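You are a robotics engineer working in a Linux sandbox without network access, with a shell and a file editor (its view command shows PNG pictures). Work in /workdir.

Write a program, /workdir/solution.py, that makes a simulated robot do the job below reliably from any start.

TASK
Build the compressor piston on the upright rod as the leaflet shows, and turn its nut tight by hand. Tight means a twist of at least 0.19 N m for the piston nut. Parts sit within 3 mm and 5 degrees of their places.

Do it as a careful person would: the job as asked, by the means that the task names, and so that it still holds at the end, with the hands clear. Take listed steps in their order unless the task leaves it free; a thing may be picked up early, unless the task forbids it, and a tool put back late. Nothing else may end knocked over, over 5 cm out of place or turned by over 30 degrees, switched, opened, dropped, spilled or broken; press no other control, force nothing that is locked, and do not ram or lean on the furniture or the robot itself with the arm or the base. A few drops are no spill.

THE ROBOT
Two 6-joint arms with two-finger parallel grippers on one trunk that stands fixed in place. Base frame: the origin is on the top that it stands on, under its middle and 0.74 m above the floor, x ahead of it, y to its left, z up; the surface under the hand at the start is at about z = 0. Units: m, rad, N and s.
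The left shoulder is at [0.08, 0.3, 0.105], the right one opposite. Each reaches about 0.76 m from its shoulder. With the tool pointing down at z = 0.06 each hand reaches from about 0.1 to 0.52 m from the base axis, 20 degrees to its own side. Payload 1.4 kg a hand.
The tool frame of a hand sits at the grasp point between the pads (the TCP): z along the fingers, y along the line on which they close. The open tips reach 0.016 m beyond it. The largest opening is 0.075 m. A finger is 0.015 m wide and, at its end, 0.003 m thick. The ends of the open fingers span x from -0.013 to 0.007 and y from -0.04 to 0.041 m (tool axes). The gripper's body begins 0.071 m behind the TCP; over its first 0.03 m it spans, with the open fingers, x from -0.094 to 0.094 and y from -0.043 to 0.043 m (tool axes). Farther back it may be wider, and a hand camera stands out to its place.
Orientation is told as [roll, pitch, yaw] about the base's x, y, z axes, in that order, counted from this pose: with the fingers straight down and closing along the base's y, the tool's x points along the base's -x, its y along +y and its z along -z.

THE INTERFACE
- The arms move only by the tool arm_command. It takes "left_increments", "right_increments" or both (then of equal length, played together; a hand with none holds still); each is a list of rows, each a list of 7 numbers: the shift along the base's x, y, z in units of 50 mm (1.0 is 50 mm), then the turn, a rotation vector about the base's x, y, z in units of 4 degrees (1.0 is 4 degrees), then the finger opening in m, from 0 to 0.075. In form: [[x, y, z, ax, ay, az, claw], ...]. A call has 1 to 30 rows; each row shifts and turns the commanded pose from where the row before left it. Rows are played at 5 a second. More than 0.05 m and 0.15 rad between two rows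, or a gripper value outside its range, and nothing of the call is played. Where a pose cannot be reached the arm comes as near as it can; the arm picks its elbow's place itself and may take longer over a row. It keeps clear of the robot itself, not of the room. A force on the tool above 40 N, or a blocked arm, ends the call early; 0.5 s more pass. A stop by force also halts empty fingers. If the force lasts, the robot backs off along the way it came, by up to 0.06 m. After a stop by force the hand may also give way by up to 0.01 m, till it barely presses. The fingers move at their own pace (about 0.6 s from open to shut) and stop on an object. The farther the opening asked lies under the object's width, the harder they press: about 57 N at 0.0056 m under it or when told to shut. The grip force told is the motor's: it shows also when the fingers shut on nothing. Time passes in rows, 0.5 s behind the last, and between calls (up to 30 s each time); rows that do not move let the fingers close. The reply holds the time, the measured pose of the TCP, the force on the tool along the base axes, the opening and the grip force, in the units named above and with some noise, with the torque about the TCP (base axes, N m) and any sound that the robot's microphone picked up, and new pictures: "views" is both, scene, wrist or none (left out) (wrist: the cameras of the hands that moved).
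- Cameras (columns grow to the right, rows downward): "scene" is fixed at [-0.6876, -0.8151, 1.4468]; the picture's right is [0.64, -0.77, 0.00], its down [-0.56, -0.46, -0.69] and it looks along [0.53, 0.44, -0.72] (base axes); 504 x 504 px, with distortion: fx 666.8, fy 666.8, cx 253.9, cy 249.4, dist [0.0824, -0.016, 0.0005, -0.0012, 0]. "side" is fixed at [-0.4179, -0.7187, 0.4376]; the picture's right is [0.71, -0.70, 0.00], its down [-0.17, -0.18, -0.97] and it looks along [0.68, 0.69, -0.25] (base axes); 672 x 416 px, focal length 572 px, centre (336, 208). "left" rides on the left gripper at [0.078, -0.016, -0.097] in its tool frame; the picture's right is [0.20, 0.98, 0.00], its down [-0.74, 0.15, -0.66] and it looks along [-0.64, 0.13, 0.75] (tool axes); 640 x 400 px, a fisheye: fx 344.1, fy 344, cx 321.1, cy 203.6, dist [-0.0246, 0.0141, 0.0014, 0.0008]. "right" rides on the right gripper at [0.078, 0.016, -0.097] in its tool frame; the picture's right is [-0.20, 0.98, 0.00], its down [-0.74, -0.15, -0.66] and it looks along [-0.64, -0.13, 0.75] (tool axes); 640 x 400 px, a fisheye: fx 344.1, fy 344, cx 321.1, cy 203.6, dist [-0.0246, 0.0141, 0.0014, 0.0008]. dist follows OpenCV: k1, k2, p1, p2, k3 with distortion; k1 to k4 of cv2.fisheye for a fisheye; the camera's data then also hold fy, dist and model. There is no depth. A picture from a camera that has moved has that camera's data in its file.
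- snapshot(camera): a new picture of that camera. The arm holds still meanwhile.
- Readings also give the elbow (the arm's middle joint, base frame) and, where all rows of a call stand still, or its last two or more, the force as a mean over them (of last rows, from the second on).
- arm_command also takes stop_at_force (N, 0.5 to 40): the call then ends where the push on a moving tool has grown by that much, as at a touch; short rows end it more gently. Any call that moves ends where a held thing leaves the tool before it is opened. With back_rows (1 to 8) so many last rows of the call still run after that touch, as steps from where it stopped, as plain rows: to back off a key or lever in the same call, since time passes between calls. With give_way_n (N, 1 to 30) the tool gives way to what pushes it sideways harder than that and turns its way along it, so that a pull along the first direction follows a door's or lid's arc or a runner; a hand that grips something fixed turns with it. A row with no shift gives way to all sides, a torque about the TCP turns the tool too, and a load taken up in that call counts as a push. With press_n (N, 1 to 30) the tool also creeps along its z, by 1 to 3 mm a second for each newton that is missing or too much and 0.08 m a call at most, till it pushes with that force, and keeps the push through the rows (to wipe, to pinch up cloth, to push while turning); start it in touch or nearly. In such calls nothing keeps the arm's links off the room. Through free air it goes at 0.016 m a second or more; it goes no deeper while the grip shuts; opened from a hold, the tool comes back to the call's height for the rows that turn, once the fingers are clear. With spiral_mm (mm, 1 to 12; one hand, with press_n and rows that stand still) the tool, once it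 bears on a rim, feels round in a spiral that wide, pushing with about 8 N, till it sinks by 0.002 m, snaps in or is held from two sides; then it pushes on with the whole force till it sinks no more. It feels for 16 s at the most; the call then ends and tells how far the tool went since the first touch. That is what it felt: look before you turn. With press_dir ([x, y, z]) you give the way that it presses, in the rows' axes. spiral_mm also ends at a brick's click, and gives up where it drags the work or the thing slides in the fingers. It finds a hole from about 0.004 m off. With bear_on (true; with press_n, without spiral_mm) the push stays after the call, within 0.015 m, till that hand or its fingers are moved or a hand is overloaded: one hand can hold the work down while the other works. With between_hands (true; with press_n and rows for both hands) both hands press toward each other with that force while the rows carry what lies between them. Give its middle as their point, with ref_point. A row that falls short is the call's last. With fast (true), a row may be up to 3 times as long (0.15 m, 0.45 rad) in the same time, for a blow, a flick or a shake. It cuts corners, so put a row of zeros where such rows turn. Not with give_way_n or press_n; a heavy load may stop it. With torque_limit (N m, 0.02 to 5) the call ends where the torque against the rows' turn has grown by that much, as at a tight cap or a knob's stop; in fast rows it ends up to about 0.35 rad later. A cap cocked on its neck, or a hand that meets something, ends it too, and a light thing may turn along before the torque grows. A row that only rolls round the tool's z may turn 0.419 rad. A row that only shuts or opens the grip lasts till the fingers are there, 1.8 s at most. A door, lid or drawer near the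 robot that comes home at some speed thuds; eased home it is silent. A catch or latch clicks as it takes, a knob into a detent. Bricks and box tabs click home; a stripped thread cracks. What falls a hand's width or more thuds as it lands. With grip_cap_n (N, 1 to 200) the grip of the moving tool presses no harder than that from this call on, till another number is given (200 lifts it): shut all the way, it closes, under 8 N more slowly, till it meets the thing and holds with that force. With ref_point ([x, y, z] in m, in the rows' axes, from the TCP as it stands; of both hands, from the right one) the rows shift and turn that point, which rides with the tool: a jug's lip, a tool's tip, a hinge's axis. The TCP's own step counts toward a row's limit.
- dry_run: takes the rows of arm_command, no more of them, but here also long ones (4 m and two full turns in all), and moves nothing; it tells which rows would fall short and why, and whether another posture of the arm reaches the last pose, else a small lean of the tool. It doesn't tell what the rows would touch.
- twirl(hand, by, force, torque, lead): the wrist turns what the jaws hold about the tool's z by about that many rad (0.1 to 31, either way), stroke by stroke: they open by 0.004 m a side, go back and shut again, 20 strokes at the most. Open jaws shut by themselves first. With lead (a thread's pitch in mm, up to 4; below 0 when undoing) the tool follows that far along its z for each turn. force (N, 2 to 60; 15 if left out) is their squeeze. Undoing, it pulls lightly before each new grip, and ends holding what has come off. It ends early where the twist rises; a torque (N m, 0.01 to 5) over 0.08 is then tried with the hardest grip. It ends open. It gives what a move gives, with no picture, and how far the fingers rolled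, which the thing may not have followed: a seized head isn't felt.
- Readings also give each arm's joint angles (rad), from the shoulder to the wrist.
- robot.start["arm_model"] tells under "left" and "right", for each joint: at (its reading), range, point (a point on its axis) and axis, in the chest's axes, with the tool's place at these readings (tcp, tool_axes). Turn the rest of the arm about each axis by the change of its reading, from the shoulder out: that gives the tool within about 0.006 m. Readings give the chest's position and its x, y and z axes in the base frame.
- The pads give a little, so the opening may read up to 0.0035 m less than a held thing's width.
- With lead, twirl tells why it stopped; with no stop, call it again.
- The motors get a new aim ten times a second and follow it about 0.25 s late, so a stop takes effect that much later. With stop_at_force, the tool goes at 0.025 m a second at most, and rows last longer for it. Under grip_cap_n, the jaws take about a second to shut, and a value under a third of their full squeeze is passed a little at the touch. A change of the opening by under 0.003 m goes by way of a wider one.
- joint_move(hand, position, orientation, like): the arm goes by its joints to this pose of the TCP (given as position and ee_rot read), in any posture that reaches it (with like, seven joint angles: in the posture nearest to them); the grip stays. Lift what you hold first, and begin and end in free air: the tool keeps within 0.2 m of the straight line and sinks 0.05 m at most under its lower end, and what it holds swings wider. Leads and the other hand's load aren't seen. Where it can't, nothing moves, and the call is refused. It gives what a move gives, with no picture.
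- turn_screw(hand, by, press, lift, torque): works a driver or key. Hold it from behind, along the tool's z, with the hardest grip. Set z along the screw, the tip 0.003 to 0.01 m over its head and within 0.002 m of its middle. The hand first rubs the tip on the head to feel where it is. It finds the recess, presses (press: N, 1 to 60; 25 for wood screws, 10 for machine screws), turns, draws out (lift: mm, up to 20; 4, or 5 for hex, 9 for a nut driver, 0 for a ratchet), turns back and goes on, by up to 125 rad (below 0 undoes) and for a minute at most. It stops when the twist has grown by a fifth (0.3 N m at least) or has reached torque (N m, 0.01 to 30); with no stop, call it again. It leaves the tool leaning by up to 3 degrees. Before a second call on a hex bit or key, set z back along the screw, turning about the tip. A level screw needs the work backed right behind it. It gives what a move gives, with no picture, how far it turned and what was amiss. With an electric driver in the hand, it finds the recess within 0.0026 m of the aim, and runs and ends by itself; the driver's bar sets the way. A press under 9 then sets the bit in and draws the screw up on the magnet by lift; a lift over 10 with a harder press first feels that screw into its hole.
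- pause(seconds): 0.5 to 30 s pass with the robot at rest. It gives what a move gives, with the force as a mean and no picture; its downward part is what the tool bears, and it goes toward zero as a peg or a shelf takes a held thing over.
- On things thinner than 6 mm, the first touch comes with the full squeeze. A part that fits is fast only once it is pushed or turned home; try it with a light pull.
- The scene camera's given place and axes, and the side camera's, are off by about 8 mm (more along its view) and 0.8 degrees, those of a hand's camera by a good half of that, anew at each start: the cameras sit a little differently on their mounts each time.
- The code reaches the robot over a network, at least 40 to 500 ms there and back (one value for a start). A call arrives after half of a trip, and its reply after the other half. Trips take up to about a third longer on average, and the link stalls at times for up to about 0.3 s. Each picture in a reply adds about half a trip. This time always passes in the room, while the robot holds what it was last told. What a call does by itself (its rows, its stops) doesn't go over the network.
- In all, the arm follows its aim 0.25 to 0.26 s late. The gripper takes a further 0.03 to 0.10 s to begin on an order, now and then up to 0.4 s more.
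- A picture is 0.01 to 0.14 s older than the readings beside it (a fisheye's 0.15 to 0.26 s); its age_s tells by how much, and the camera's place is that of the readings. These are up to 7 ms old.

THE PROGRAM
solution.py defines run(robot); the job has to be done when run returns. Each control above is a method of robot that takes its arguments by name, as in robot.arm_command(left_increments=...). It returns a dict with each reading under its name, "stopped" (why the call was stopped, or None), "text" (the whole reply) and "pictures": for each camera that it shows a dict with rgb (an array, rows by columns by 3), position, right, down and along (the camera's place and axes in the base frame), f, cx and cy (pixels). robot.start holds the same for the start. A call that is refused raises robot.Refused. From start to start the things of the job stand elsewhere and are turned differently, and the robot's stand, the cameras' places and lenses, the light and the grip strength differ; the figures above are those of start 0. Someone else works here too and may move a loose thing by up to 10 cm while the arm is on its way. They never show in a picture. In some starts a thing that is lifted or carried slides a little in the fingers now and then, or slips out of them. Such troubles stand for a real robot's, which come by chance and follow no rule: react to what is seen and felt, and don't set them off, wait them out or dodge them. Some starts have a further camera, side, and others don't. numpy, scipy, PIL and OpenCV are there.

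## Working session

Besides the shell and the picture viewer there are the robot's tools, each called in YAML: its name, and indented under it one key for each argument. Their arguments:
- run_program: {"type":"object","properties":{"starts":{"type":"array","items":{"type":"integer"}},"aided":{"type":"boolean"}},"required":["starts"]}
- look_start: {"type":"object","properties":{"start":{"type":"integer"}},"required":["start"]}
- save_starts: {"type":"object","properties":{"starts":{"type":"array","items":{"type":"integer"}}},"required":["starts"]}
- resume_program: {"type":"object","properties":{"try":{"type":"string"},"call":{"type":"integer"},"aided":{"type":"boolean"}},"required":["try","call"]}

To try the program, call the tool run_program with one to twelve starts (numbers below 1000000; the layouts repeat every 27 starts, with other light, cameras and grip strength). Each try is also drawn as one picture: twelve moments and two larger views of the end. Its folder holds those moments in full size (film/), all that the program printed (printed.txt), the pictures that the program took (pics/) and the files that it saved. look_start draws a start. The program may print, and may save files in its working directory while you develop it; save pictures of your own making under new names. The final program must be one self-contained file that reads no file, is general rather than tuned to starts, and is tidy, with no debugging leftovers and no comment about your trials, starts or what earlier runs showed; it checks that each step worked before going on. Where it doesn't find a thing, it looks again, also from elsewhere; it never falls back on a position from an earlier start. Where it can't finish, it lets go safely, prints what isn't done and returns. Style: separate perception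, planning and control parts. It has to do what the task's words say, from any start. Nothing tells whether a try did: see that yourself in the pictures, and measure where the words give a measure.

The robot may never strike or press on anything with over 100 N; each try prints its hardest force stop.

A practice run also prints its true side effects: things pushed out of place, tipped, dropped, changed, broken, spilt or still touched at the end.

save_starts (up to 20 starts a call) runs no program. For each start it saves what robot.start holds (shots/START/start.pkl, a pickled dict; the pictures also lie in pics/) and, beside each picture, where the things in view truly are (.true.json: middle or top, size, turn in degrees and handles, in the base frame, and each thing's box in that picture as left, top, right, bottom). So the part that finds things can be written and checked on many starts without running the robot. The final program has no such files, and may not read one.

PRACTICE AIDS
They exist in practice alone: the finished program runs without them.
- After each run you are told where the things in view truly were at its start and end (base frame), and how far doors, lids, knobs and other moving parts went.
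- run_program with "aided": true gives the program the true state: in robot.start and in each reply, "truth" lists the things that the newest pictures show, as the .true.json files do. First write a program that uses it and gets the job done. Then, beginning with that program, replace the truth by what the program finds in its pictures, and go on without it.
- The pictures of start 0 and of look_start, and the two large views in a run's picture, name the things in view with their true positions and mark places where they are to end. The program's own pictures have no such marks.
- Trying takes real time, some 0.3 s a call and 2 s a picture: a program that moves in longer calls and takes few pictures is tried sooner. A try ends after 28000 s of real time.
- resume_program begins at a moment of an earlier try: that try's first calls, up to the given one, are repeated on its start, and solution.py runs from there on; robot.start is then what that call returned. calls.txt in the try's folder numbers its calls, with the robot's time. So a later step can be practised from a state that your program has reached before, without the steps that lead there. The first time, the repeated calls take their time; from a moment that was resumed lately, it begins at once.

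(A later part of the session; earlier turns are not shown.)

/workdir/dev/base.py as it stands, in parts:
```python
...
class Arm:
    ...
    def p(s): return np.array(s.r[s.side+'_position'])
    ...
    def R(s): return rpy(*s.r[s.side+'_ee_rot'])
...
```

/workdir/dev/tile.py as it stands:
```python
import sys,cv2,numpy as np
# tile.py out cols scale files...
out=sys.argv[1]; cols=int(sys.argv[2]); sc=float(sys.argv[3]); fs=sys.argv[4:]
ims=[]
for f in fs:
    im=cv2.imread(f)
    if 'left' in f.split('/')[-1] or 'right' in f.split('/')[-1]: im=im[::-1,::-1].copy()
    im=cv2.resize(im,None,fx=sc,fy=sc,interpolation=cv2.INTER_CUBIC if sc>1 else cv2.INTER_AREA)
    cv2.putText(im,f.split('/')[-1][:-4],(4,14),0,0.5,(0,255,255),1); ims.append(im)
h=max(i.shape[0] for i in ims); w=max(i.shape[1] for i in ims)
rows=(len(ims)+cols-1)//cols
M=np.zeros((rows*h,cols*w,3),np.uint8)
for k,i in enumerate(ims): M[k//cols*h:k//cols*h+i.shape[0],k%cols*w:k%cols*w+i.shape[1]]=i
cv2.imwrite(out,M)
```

View /workdir/dev/t.png

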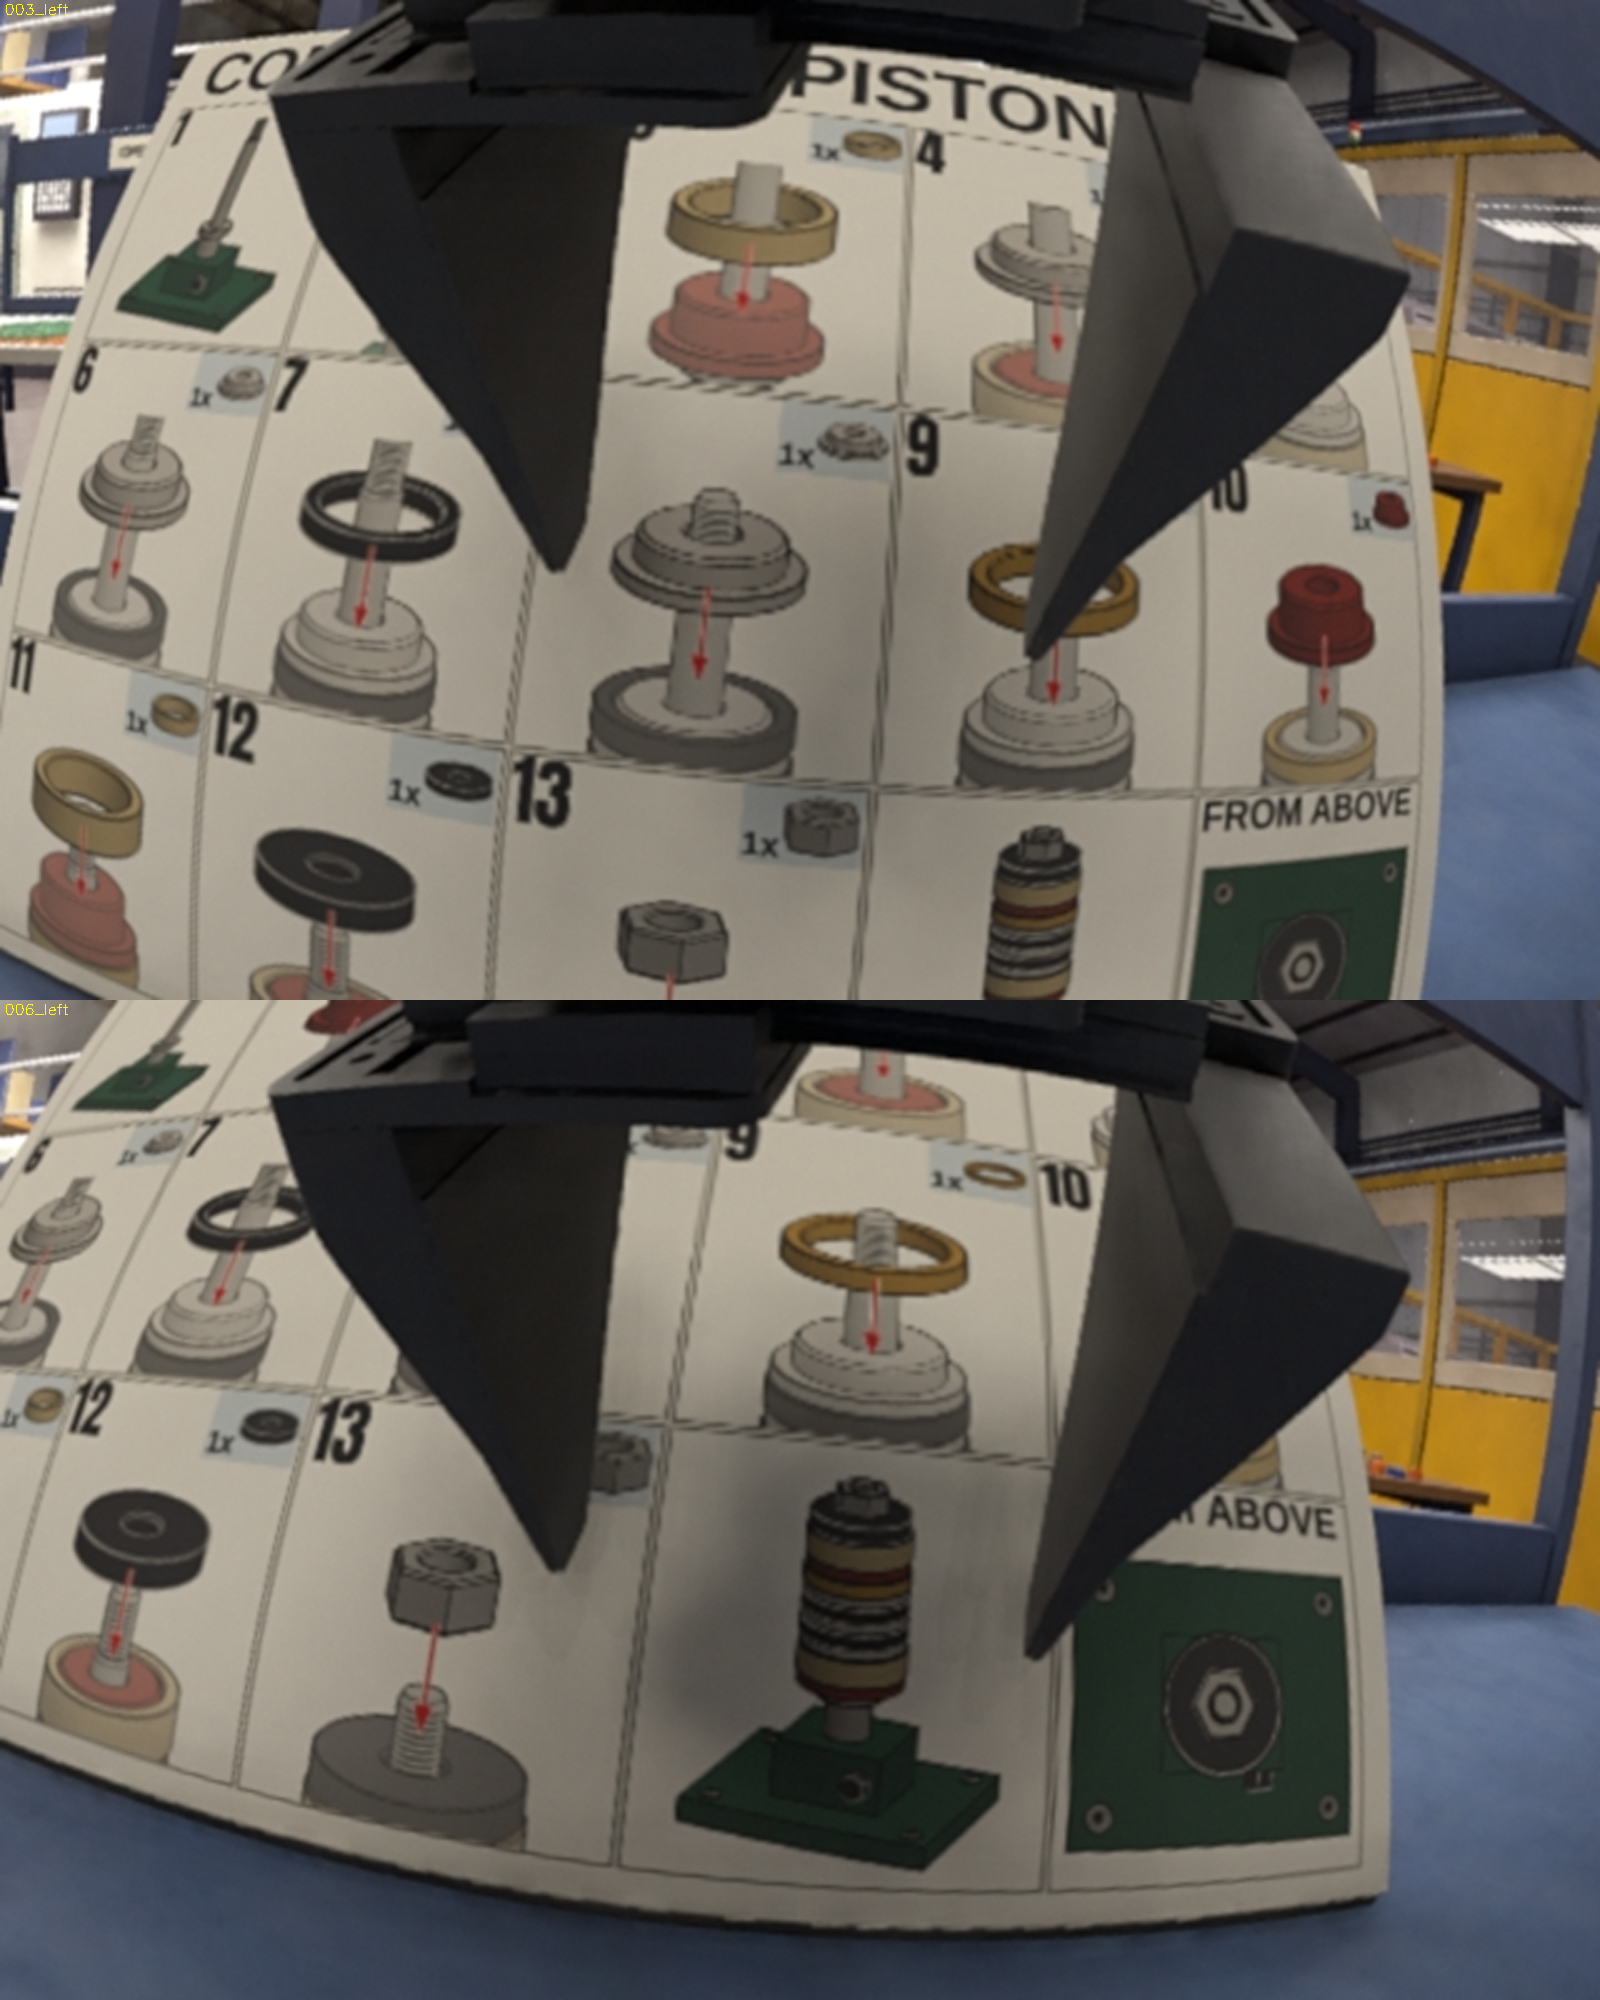

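View /workdir/dev/t2.png

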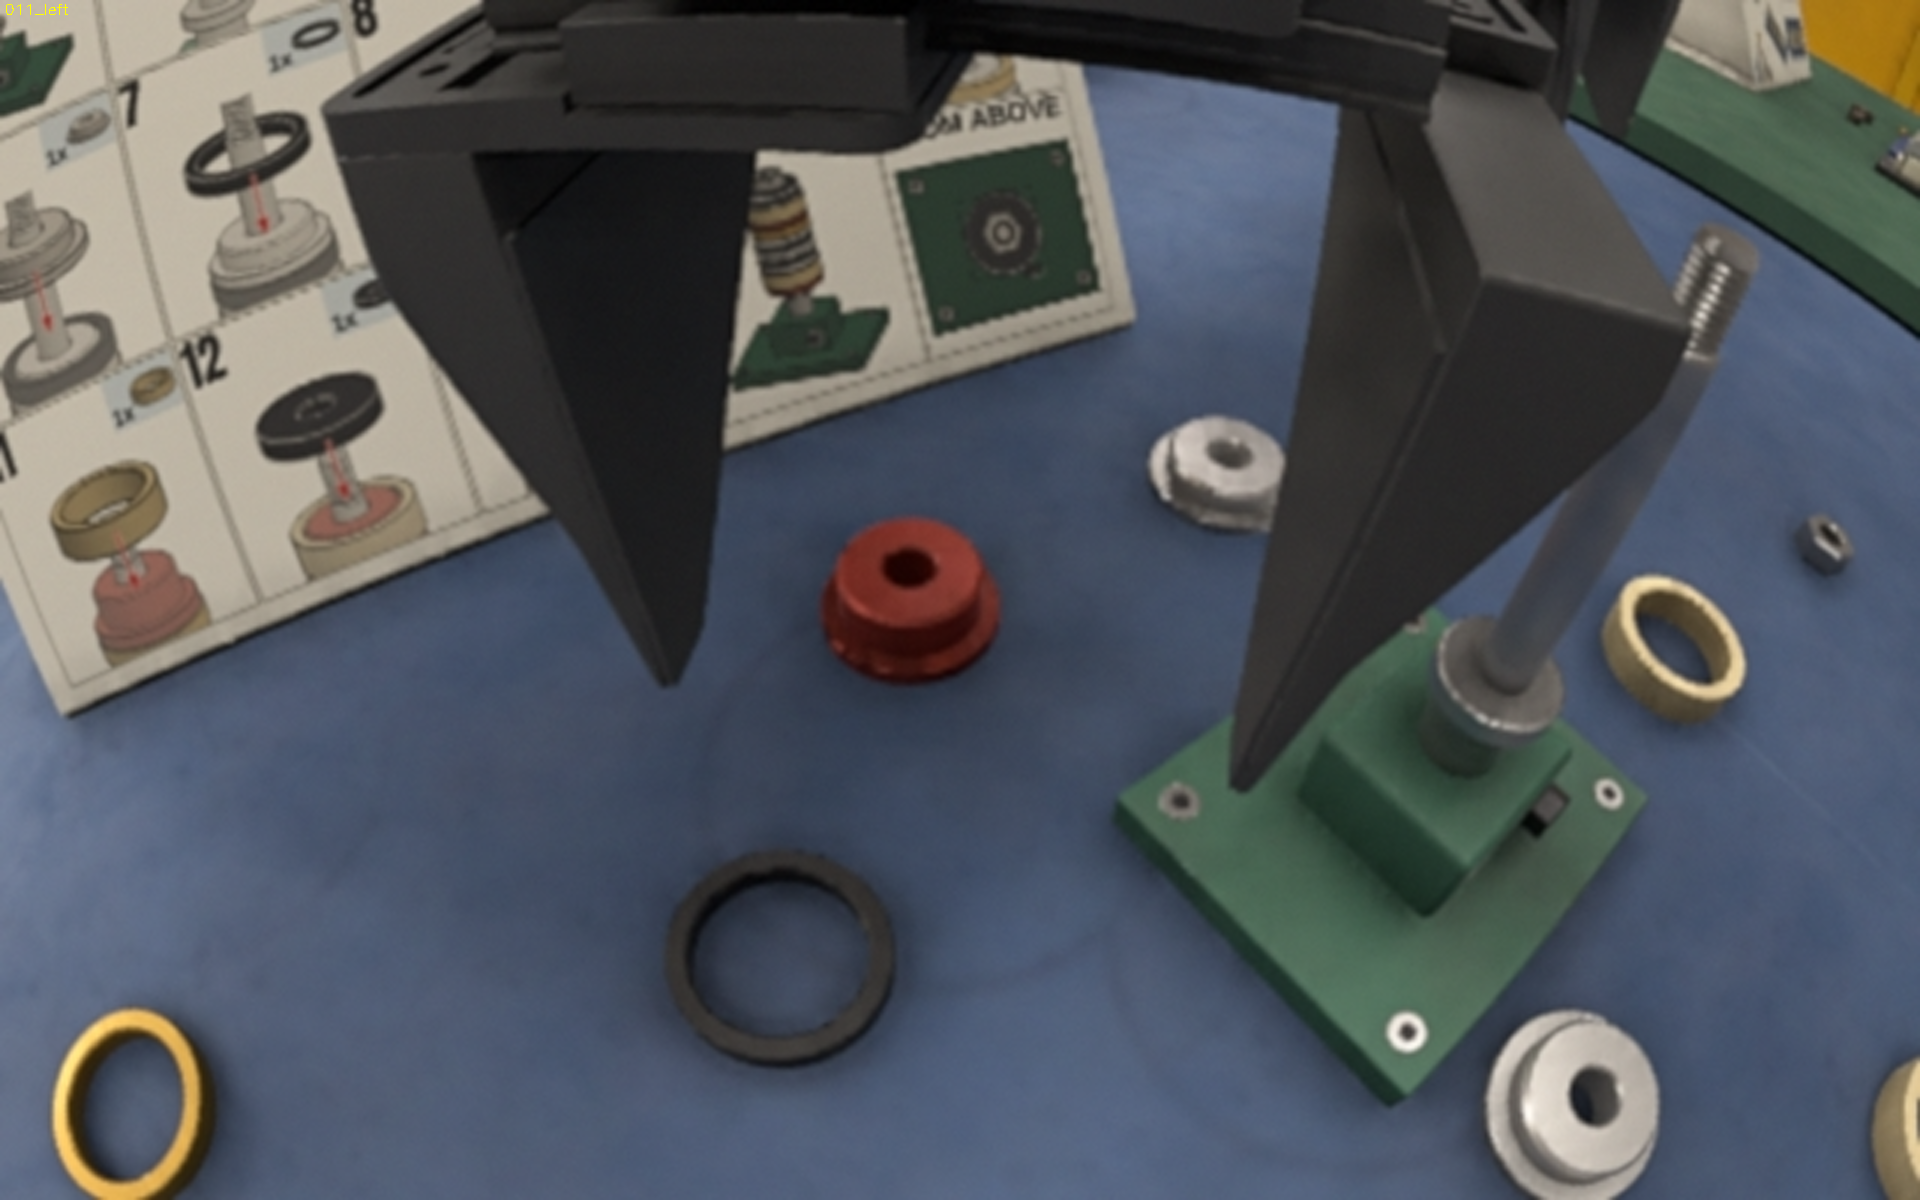

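```bash
cd /workdir; python3 dev/tile.py dev/t.png 2 1.9 shots/8/pics/000_scene.png shots/3/pics/000_scene.png shots/9/pics/000_side.png shots/4/pics/000_side.png
```

```text
(no output)
```

View /workdir/dev/t.png

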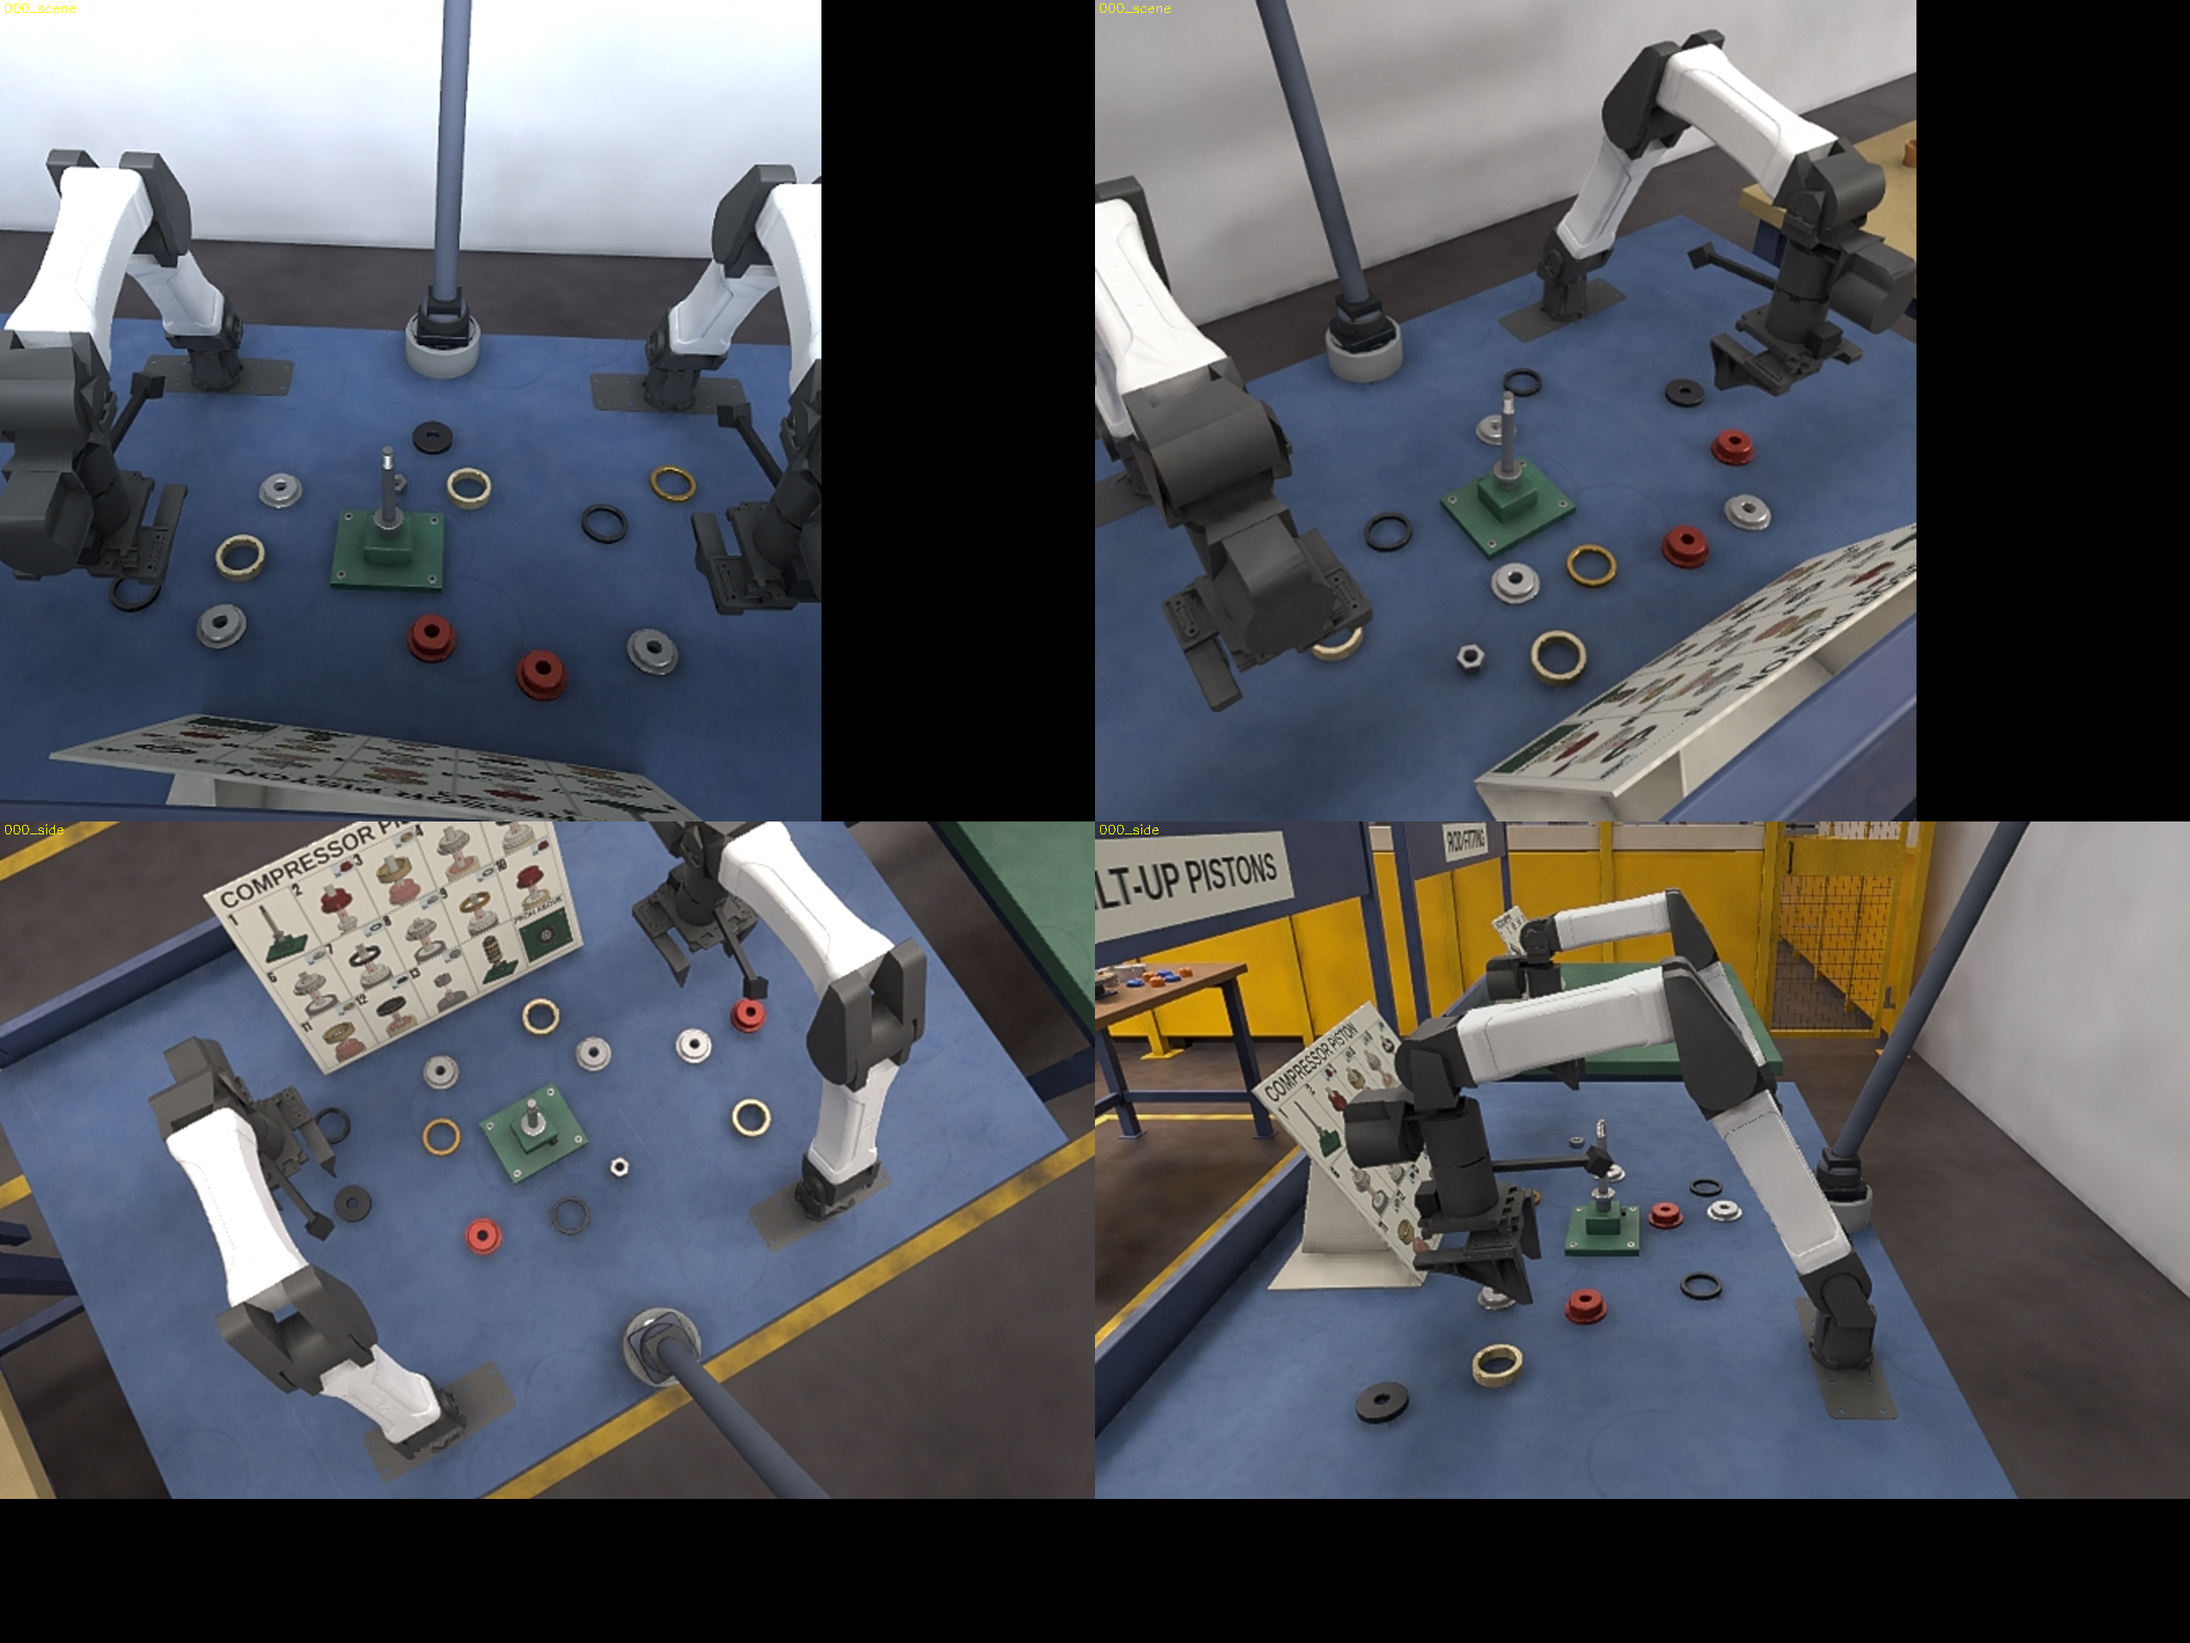

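```bash
cd /workdir; cat > dev/cam.py <<'E'
import numpy as np,cv2,json
from scipy.spatial.transform import Rotation as Rot
class Cam:
    def __init__(s,d,rgb=None):
        s.d=d; s.p=np.array(d['position'],float); R=np.array([d['right'],d['down'],d['along']],float).T
        u,_,v=np.linalg.svd(R); s.R=u@v
        s.f=np.array([d['f'],d.get('fy',d['f'])]); s.c=np.array([d['cx'],d['cy']])
        s.model=d.get('model'); s.k=np.array(d.get('dist',[0]*5),float); s.rgb=d.get('rgb',rgb)
    @staticmethod
    def load(png):
        return Cam(json.load(open(png[:-4]+'.json')),cv2.imread(png)[:,:,::-1].copy())
    def projc(s,X):
        X=np.asarray(X,float)
        if s.model=='fisheye':
            r=np.hypot(X[...,0],X[...,1])+1e-12; t=np.arctan2(r,X[...,2]); t2=t*t; k=s.k
            td=t*(1+t2*(k[0]+t2*(k[1]+t2*(k[2]+t2*k[3]))))
            return X[...,:2]*(td/r)[...,None]*s.f+s.c
        x=X[...,0]/X[...,2]; y=X[...,1]/X[...,2]; r2=x*x+y*y; k=s.k
        g=1+r2*(k[0]+r2*(k[1]+r2*k[4]))
        return np.stack([x*g+2*k[2]*x*y+k[3]*(r2+2*x*x),y*g+k[2]*(r2+2*y*y)+2*k[3]*x*y],-1)*s.f+s.c
    def proj(s,X): return s.projc((np.asarray(X,float)-s.p)@s.R)
    def rayc(s,uv):
        m=(np.asarray(uv,float)-s.c)/s.f
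        if s.model=='fisheye':
            td=np.linalg.norm(m,axis=-1)+1e-12; t=td.copy(); k=s.k
            for _ in range(12):
                t2=t*t; t=td/(1+t2*(k[0]+t2*(k[1]+t2*(k[2]+t2*k[3]))))
            return np.concatenate([m*(np.sin(t)/td)[...,None],np.cos(t)[...,None]],-1)
        n=m.copy()
        for _ in range(12):
            n=n+m-(s.projc(np.concatenate([n,np.ones(n.shape[:-1]+(1,))],-1))-s.c)/s.f
        v=np.concatenate([n,np.ones(n.shape[:-1]+(1,))],-1); return v/np.linalg.norm(v,axis=-1,keepdims=True)
    def ray(s,uv): return s.rayc(uv)@s.R.T
    def onz(s,uv,z):
        d=s.ray(uv); return s.p+d*((z-s.p[2])/d[...,2])[...,None]
E
cat > dev/t1.py <<'E'
import sys; sys.path.insert(0,'dev')
from cam import *
np.set_printoptions(precision=4,suppress=True,linewidth=200)
for s in range(20):
    c=Cam.load(f'shots/{s}/pics/000_scene.png')
    xs=np.arange(0.1,0.55,0.002); ys=np.arange(-0.25,0.3,0.002)
    G=np.stack(list(np.meshgrid(xs,ys,indexing='ij'))+[np.full((len(xs),len(ys)),0.01)],-1)
    uv=c.proj(G).astype(np.float32); im=cv2.remap(c.rgb,uv[...,0],uv[...,1],cv2.INTER_LINEAR).astype(float)
    g=((im[...,1]>im[...,0]*1.25)&(im[...,1]>im[...,2]*1.05)).astype(np.float32)
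    b=cv2.blur(g,(55,55)); i,j=np.unravel_index(b.argmax(),b.shape); x,y=xs[i],ys[j]
    print(s,round(x,3),round(y,3),round(b.max(),2),'rL',round(np.hypot(x-.06,y-.3),3),'rR',round(np.hypot(x-.06,y+.3),3))
E
python3 dev/t1.py
```

```text
0 0.284 -0.09 0.79 rL 0.45 rR 0.307
1 0.272 -0.028 0.78 rL 0.391 rR 0.345
2 0.322 0.042 0.74 rL 0.368 rR 0.431
3 0.314 -0.002 0.84 rL 0.395 rR 0.392
4 0.304 0.04 0.64 rL 0.357 rR 0.418
5 0.304 -0.004 0.67 rL 0.39 rR 0.384
6 0.322 -0.012 0.71 rL 0.407 rR 0.389
7 0.326 0.034 0.73 rL 0.376 rR 0.427
8 0.344 -0.066 0.8 rL 0.463 rR 0.368
9 0.336 0.012 0.59 rL 0.399 rR 0.417
10 0.33 0.02 0.81 rL 0.389 rR 0.419
11 0.338 0.208 0.76 rL 0.293 rR 0.579
12 0.272 0.028 0.64 rL 0.345 rR 0.391
13 0.326 -0.052 0.72 rL 0.441 rR 0.364
14 0.352 0.052 0.8 rL 0.383 rR 0.457
15 0.318 -0.066 0.8 rL 0.448 rR 0.348
16 0.32 -0.068 0.82 rL 0.451 rR 0.348
17 0.312 -0.026 0.21 rL 0.412 rR 0.372
18 0.33 -0.006 0.72 rL 0.408 rR 0.399
19 0.346 -0.028 0.7 rL 0.435 rR 0.395
```

```bash
cd /workdir; cat > dev/base.py <<'E'
import numpy as np, pickle, time
from scipy.spatial.transform import Rotation as Rot
np.set_printoptions(precision=4,suppress=True,linewidth=200)
R0=np.diag([-1.,1,-1])
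def rpy(r,p,y): return Rot.from_euler('xyz',[r,p,y]).as_matrix()@R0
def ori(yaw,lean): return rpy(0,-lean,yaw)
LOG=[]
def save(): pickle.dump(LOG,open('log.pkl','wb'))
class Arm:
    def __init__(s,robot,side):
        s.robot=robot; s.side=side; s.r=robot.start
        s.cp=s.p.copy(); s.cR=s.R.copy(); s.w=s.r[side+'_width']; s.w=min(0.075,s.w)
        s.base=np.array([0.06,0.3 if side=='left' else -0.3])
    @property
    def p(s): return np.array(s.r[s.side+'_position'])
    @property
    def R(s): return rpy(*s.r[s.side+'_ee_rot'])
    def az(s,p): return np.arctan2(p[1]-s.base[1],p[0]-s.base[0])
    def rows(s,p,R,w,step=0.03,ang=0.12,hold=0):
        d=np.array(p)-s.cp; rv=Rot.from_matrix(R@s.cR.T).as_rotvec()
        n=max(1,int(np.ceil(max(np.linalg.norm(d)/step,np.linalg.norm(rv)/ang))))
        return [[*(d/n/0.05),*(np.degrees(rv)/n/4),w]]*n+[[0,0,0,0,0,0,w]]*hold
    def go(s,p=None,R=None,w=None,step=0.03,hold=0,tag='',**kw):
        p=s.cp if p is None else np.array(p,float); R=s.cR if R is None else R; w=s.w if w is None else w
        rows=[[float(v) for v in r] for r in s.rows(p,R,w,step,hold=hold)]
        for i in range(0,len(rows),30):
            k=dict(kw)
            if i+30<len(rows): k.pop('views',None)
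            s.r=s.robot.arm_command(**{s.side+'_increments':rows[i:i+30]},**k)
        s.cp=p; s.cR=R; s.w=w
        e=np.degrees(Rot.from_matrix(s.R@R.T).as_rotvec())
        extra=[l for l in s.r['text'].split('\n') if not l.startswith(('time_s','left_','right_','chest','left joints','right joints'))]
        print(len(LOG),tag,s.side[0],'t',s.r['time_s'],'cmd',np.round(p,4),'err',np.round((s.p-p)*1000,1),'rot',np.round(e,2),'F',s.r[s.side+'_force'],'T',s.r[s.side+'_wrist_torque'],'w',s.r[s.side+'_width'],s.r[s.side+'_grasp_force'],s.r['stopped'] or '',extra or '')
        LOG.append(dict(s.r,side=s.side,cp=p,cR=R,tag=tag))
        if s.r['stopped'] or any('reach' in l for l in extra): s.cp=s.p.copy(); s.cR=s.R.copy()
        return s.r
    def snap(s,tag=''):
        r=s.robot.snapshot(camera=s.side); LOG.append(dict(r,side=s.side,cp=s.cp,cR=s.cR,tag=tag)); return r
E
cat dev/base.py > solution.py; cat >> solution.py <<'E'
def run(robot):
    t0=time.time()
    LOG.append(dict(robot.start,side='start'))
    rod=np.array([0.284,-0.09,0])
    L=Arm(robot,'left'); Rr=Arm(robot,'right')
    for a in (L,Rr):
        a.go([0.38,a.base[1],0.15],ori(0,0.4))
    def around(a,daz,dist,z,lean,**kw):
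        az=a.az(rod)+daz; p=rod-dist*np.array([np.cos(az),np.sin(az),0]); p[2]=z
        return a.go(p,ori(az,lean),hold=2,views='wrist',**kw)
    a=Rr
    a.go([0.27,-0.25,0.15],ori(0.5,0.3))
    for daz,dist,z,lean in [(0,0.1,0.15,0.1),(0,0.1,0.08,0.1),(0,0.08,0.08,0.5),(0,0.06,0.13,0.5),(0,0.05,0.19,0.5),(0.6,0.08,0.15,0.3),(0.6,0.1,0.08,0.3),(1.2,0.1,0.08,0.1),(1.2,0.12,0.12,0.1),(0.3,0.12,0.12,0.1),(-0.6,0.11,0.08,0.3),(-0.6,0.11,0.16,0.2)]:
        around(a,daz,dist,z,lean)
    print('wall',time.time()-t0)
    a.go([0.27,-0.25,0.15],ori(0.5,0.3))
    a.go([0.3,-0.25,0.15],ori(0.0,0.5),hold=2)
    # small steps
    for ax in range(3):
        for d in [1,1,1,1,1,1,-1,-1,-1,-1,-1,-1,-1,-1,1,1]:
            p=a.cp.copy(); p[ax]+=d*0.001; a.go(p,tag='step')
    print('wall',time.time()-t0)
    a=L
    a.go([0.25,0.15,0.15],ori(-0.9,0.3))
    for daz,dist,z,lean in [(0,0.12,0.13,0.1),(0,0.1,0.08,0.1),(0,0.08,0.08,0.5),(0,0.06,0.13,0.5),(0,0.05,0.19,0.5),(0.6,0.1,0.15,0.4),(0.6,0.1,0.08,0.3),(0,0.15,0.12,0.3),(-0.6,0.11,0.08,0.3)]:
        around(a,daz,dist,z,lean)
    a.go([0.3,0.1,0.15],ori(-0.5,0.5))
    a.go([0.36,0.15,0.10],ori(0,0.0))
    Rr.go([0.38,-0.25,0.15],ori(0.7,0.5))
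    Rr.go([0.40,-0.05,0.12],ori(1.5,0.8),hold=2,views='wrist')
    a.go(w=0.03,hold=2,views='wrist'); Rr.snap()
    a.go(w=0.0,hold=2,views='wrist')
    a.go(R=ori(-1.5,0.0),w=0.075,hold=2,views='wrist'); Rr.snap()
    print('wall',time.time()-t0)
    save()
E
```

```text
(no output)
```

run_program:
  starts: [0]
  aided: true

```text
start 0: the program ran to its end; ended at 108 s after 84 calls; force stops 0; side effects: none; picture: runs/004_start0/film.png
truly, at the start (base frame, m): tall carrier middle [0.418, 0.012, 0.01], turned -158.0 degrees; rider band middle [0.256, -0.178, 0.007], turned 163.0 degrees; short carrier middle [0.2, -0.024, 0.007], turned -172.0 degrees; sealing ring middle [0.168, 0.098, 0.004], turned 91.0 degrees; short carrier middle [0.406, -0.105, 0.007], turned 146.0 degrees; sealing ring middle [0.349, 0.096, 0.004], turned -121.0 degrees; short carrier middle [0.408, -0.235, 0.007], turned -79.0 degrees; breaker ring middle [0.394, 0.267, 0.004], turned -23.0 degrees; tall carrier middle [0.44, -0.346, 0.01], turned -171.0 degrees; rider band middle [0.089, -0.103, 0.007], turned 33.0 degrees; end plate middle [0.244, 0.16, 0.005], turned 91.0 degrees; piston nut middle [0.225, -0.311, 0.007], turned 5.0 degrees; leaflet middle [0.61, 0.054, 0.133], turned -97.0 degrees
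truly, at the end (base frame, m): tall carrier middle [0.418, 0.012, 0.01], turned -158.0 degrees; short carrier middle [0.2, -0.024, 0.007], turned -172.0 degrees; sealing ring middle [0.168, 0.098, 0.004], turned 91.0 degrees; short carrier middle [0.406, -0.105, 0.007], turned 146.0 degrees; sealing ring middle [0.349, 0.096, 0.004], turned -121.0 degrees; short carrier middle [0.408, -0.235, 0.007], turned -79.0 degrees; breaker ring middle [0.394, 0.267, 0.004], turned -23.0 degrees; tall carrier middle [0.44, -0.346, 0.01], turned -171.0 degrees; rider band middle [0.089, -0.103, 0.007], turned 33.0 degrees; end plate middle [0.244, 0.16, 0.005], turned 91.0 degrees; piston nut middle [0.225, -0.311, 0.007], turned 5.0 degrees; leaflet middle [0.61, 0.054, 0.133], turned -97.0 degrees
0.9 -0.6 -1.6] rot [-0.2   0.29  0.12] F [-0.8, 0.2, -0.6] T [0.02, -0.03, -0.01] w 0.0751 0.0  
wall 75.29093194007874
66  l t 74.4 cmd [0.25 0.15 0.15] err [0.7 3.2 1.3] rot [-0.11 -0.23  0.49] F [0.7, 0.4, 0.6] T [-0.01, 0.02, 0.03] w 0.075 0.1  
67  l t 76.4 cmd [0.2242 0.0141 0.13  ] err [ 2.  -0.6  0.4] rot [-0.11  0.07 -0.1 ] F [0.0, 0.1, -1.4] T [0.0, 0.0, 0.0] w 0.075 0.0  
68  l t 77.9 cmd [ 0.2342 -0.0033  0.08  ] err [ 0.2  1.5 16. ] rot [-1.14 -0.78  0.04] F [-1.4, 2.3, 7.9] T [-0.64, -0.56, 0.07] w 0.075 0.0  
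69  l t 79.8 cmd [ 0.2442 -0.0206  0.08  ] err [ 0.8  0.4 -1.1] rot [ 0.15  0.2  -0.03] F [0.4, 0.6, 0.4] T [0.04, -0.01, -0.01] w 0.075 0.1  
70  l t 81.3 cmd [ 0.2541 -0.038   0.13  ] err [0.5 1.  0. ] rot [-0.05 -0.03 -0.09] F [-1.0, 0.2, 0.7] T [-0.01, 0.02, -0.02] w 0.075 0.0  
71  l t 83.0 cmd [ 0.2591 -0.0466  0.19  ] err [1.4 1.7 0. ] rot [-0.15 -0.09 -0.09] F [-0.6, 0.0, -0.1] T [0.03, -0.01, -0.04] w 0.075 0.1  
72  l t 85.3 cmd [ 0.1939 -0.0466  0.15  ] err [0.8 0.1 0.1] rot [ 0.    0.25 -0.08] F [0.1, -0.1, -0.8] T [-0.01, 0.01, -0.05] w 0.075 0.0  
73  l t 87.0 cmd [ 0.1939 -0.0466  0.08  ] err [-0.1  0.1  2.9] rot [-0.37 -0.27  0.07] F [-0.8, -0.4, 0.9] T [0.0, 0.01, 0.02] w 0.075 0.1  
74  l t 89.1 cmd [0.2093 0.0401 0.12  ] err [ 0.7 -4.2 -0.6] rot [ 0.09 -0.39  0.14] F [0.4, -1.0, 0.8] T [0.03, -0.01, -0.01] w 0.075 0.1  
75  l t 91.2 cmd [0.2926 0.0197 0.08  ] err [-0.2  0.3  0.4] rot [ 0.05 -0.11 -0.06] F [-0.7, -0.7, -1.1] T [0.01, 0.01, -0.03] w 0.075 0.1  
76  l t 93.9 cmd [0.3  0.1  0.15] err [-0.1 -2.2 -0.4] rot [-0.19  0.17 -0.82] F [0.1, -1.1, -0.6] T [0.01, -0.05, 0.0] w 0.075 0.1  
77  l t 96.0 cmd [0.36 0.15 0.1 ] err [-1.1 -0.4 -0.8] rot [-0.   -0.29 -0.63] F [-2.6, 0.6, -0.7] T [-0.01, -0.04, -0.05] w 0.075 0.0  
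78  r t 97.8 cmd [ 0.38 -0.25  0.15] err [-2.2  1.2 -1.2] rot [ 0.03 -0.2  -0.06] F [-2.0, 0.2, -1.3] T [-0.03, -0.03, 0.0] w 0.0751 0.1  
79  r t 100.5 cmd [ 0.4  -0.05  0.12] err [-1.  -3.8 -0.1] rot [-0.09  0.29 -0.29] F [-0.1, -0.1, 0.5] T [-0.01, 0.0, 0.0] w 0.0751 0.0  
80  l t 102.3 cmd [0.36 0.15 0.1 ] err [-0.6 -0.9 -1.1] rot [ 0.11 -0.17 -0.52] F [0.2, 0.2, -0.7] T [0.01, -0.02, 0.0] w 0.0303 0.0  
82  l t 104.4 cmd [0.36 0.15 0.1 ] err [-0.6 -1.  -1. ] rot [-0.17 -0.11 -0.29] F [-0.9, 0.0, -0.1] T [0.0, -0.01, -0.04] w 0.0001 38.8  
83  l t 108.1 cmd [0.36 0.15 0.1 ] err [ 0.3  0.6 -1.3] rot [0.09 0.41 0.06] F [0.4, 0.3, 0.2] T [0.02, -0.04, -0.01] w 0.075 0.1  
wall 123.91824531555176
```

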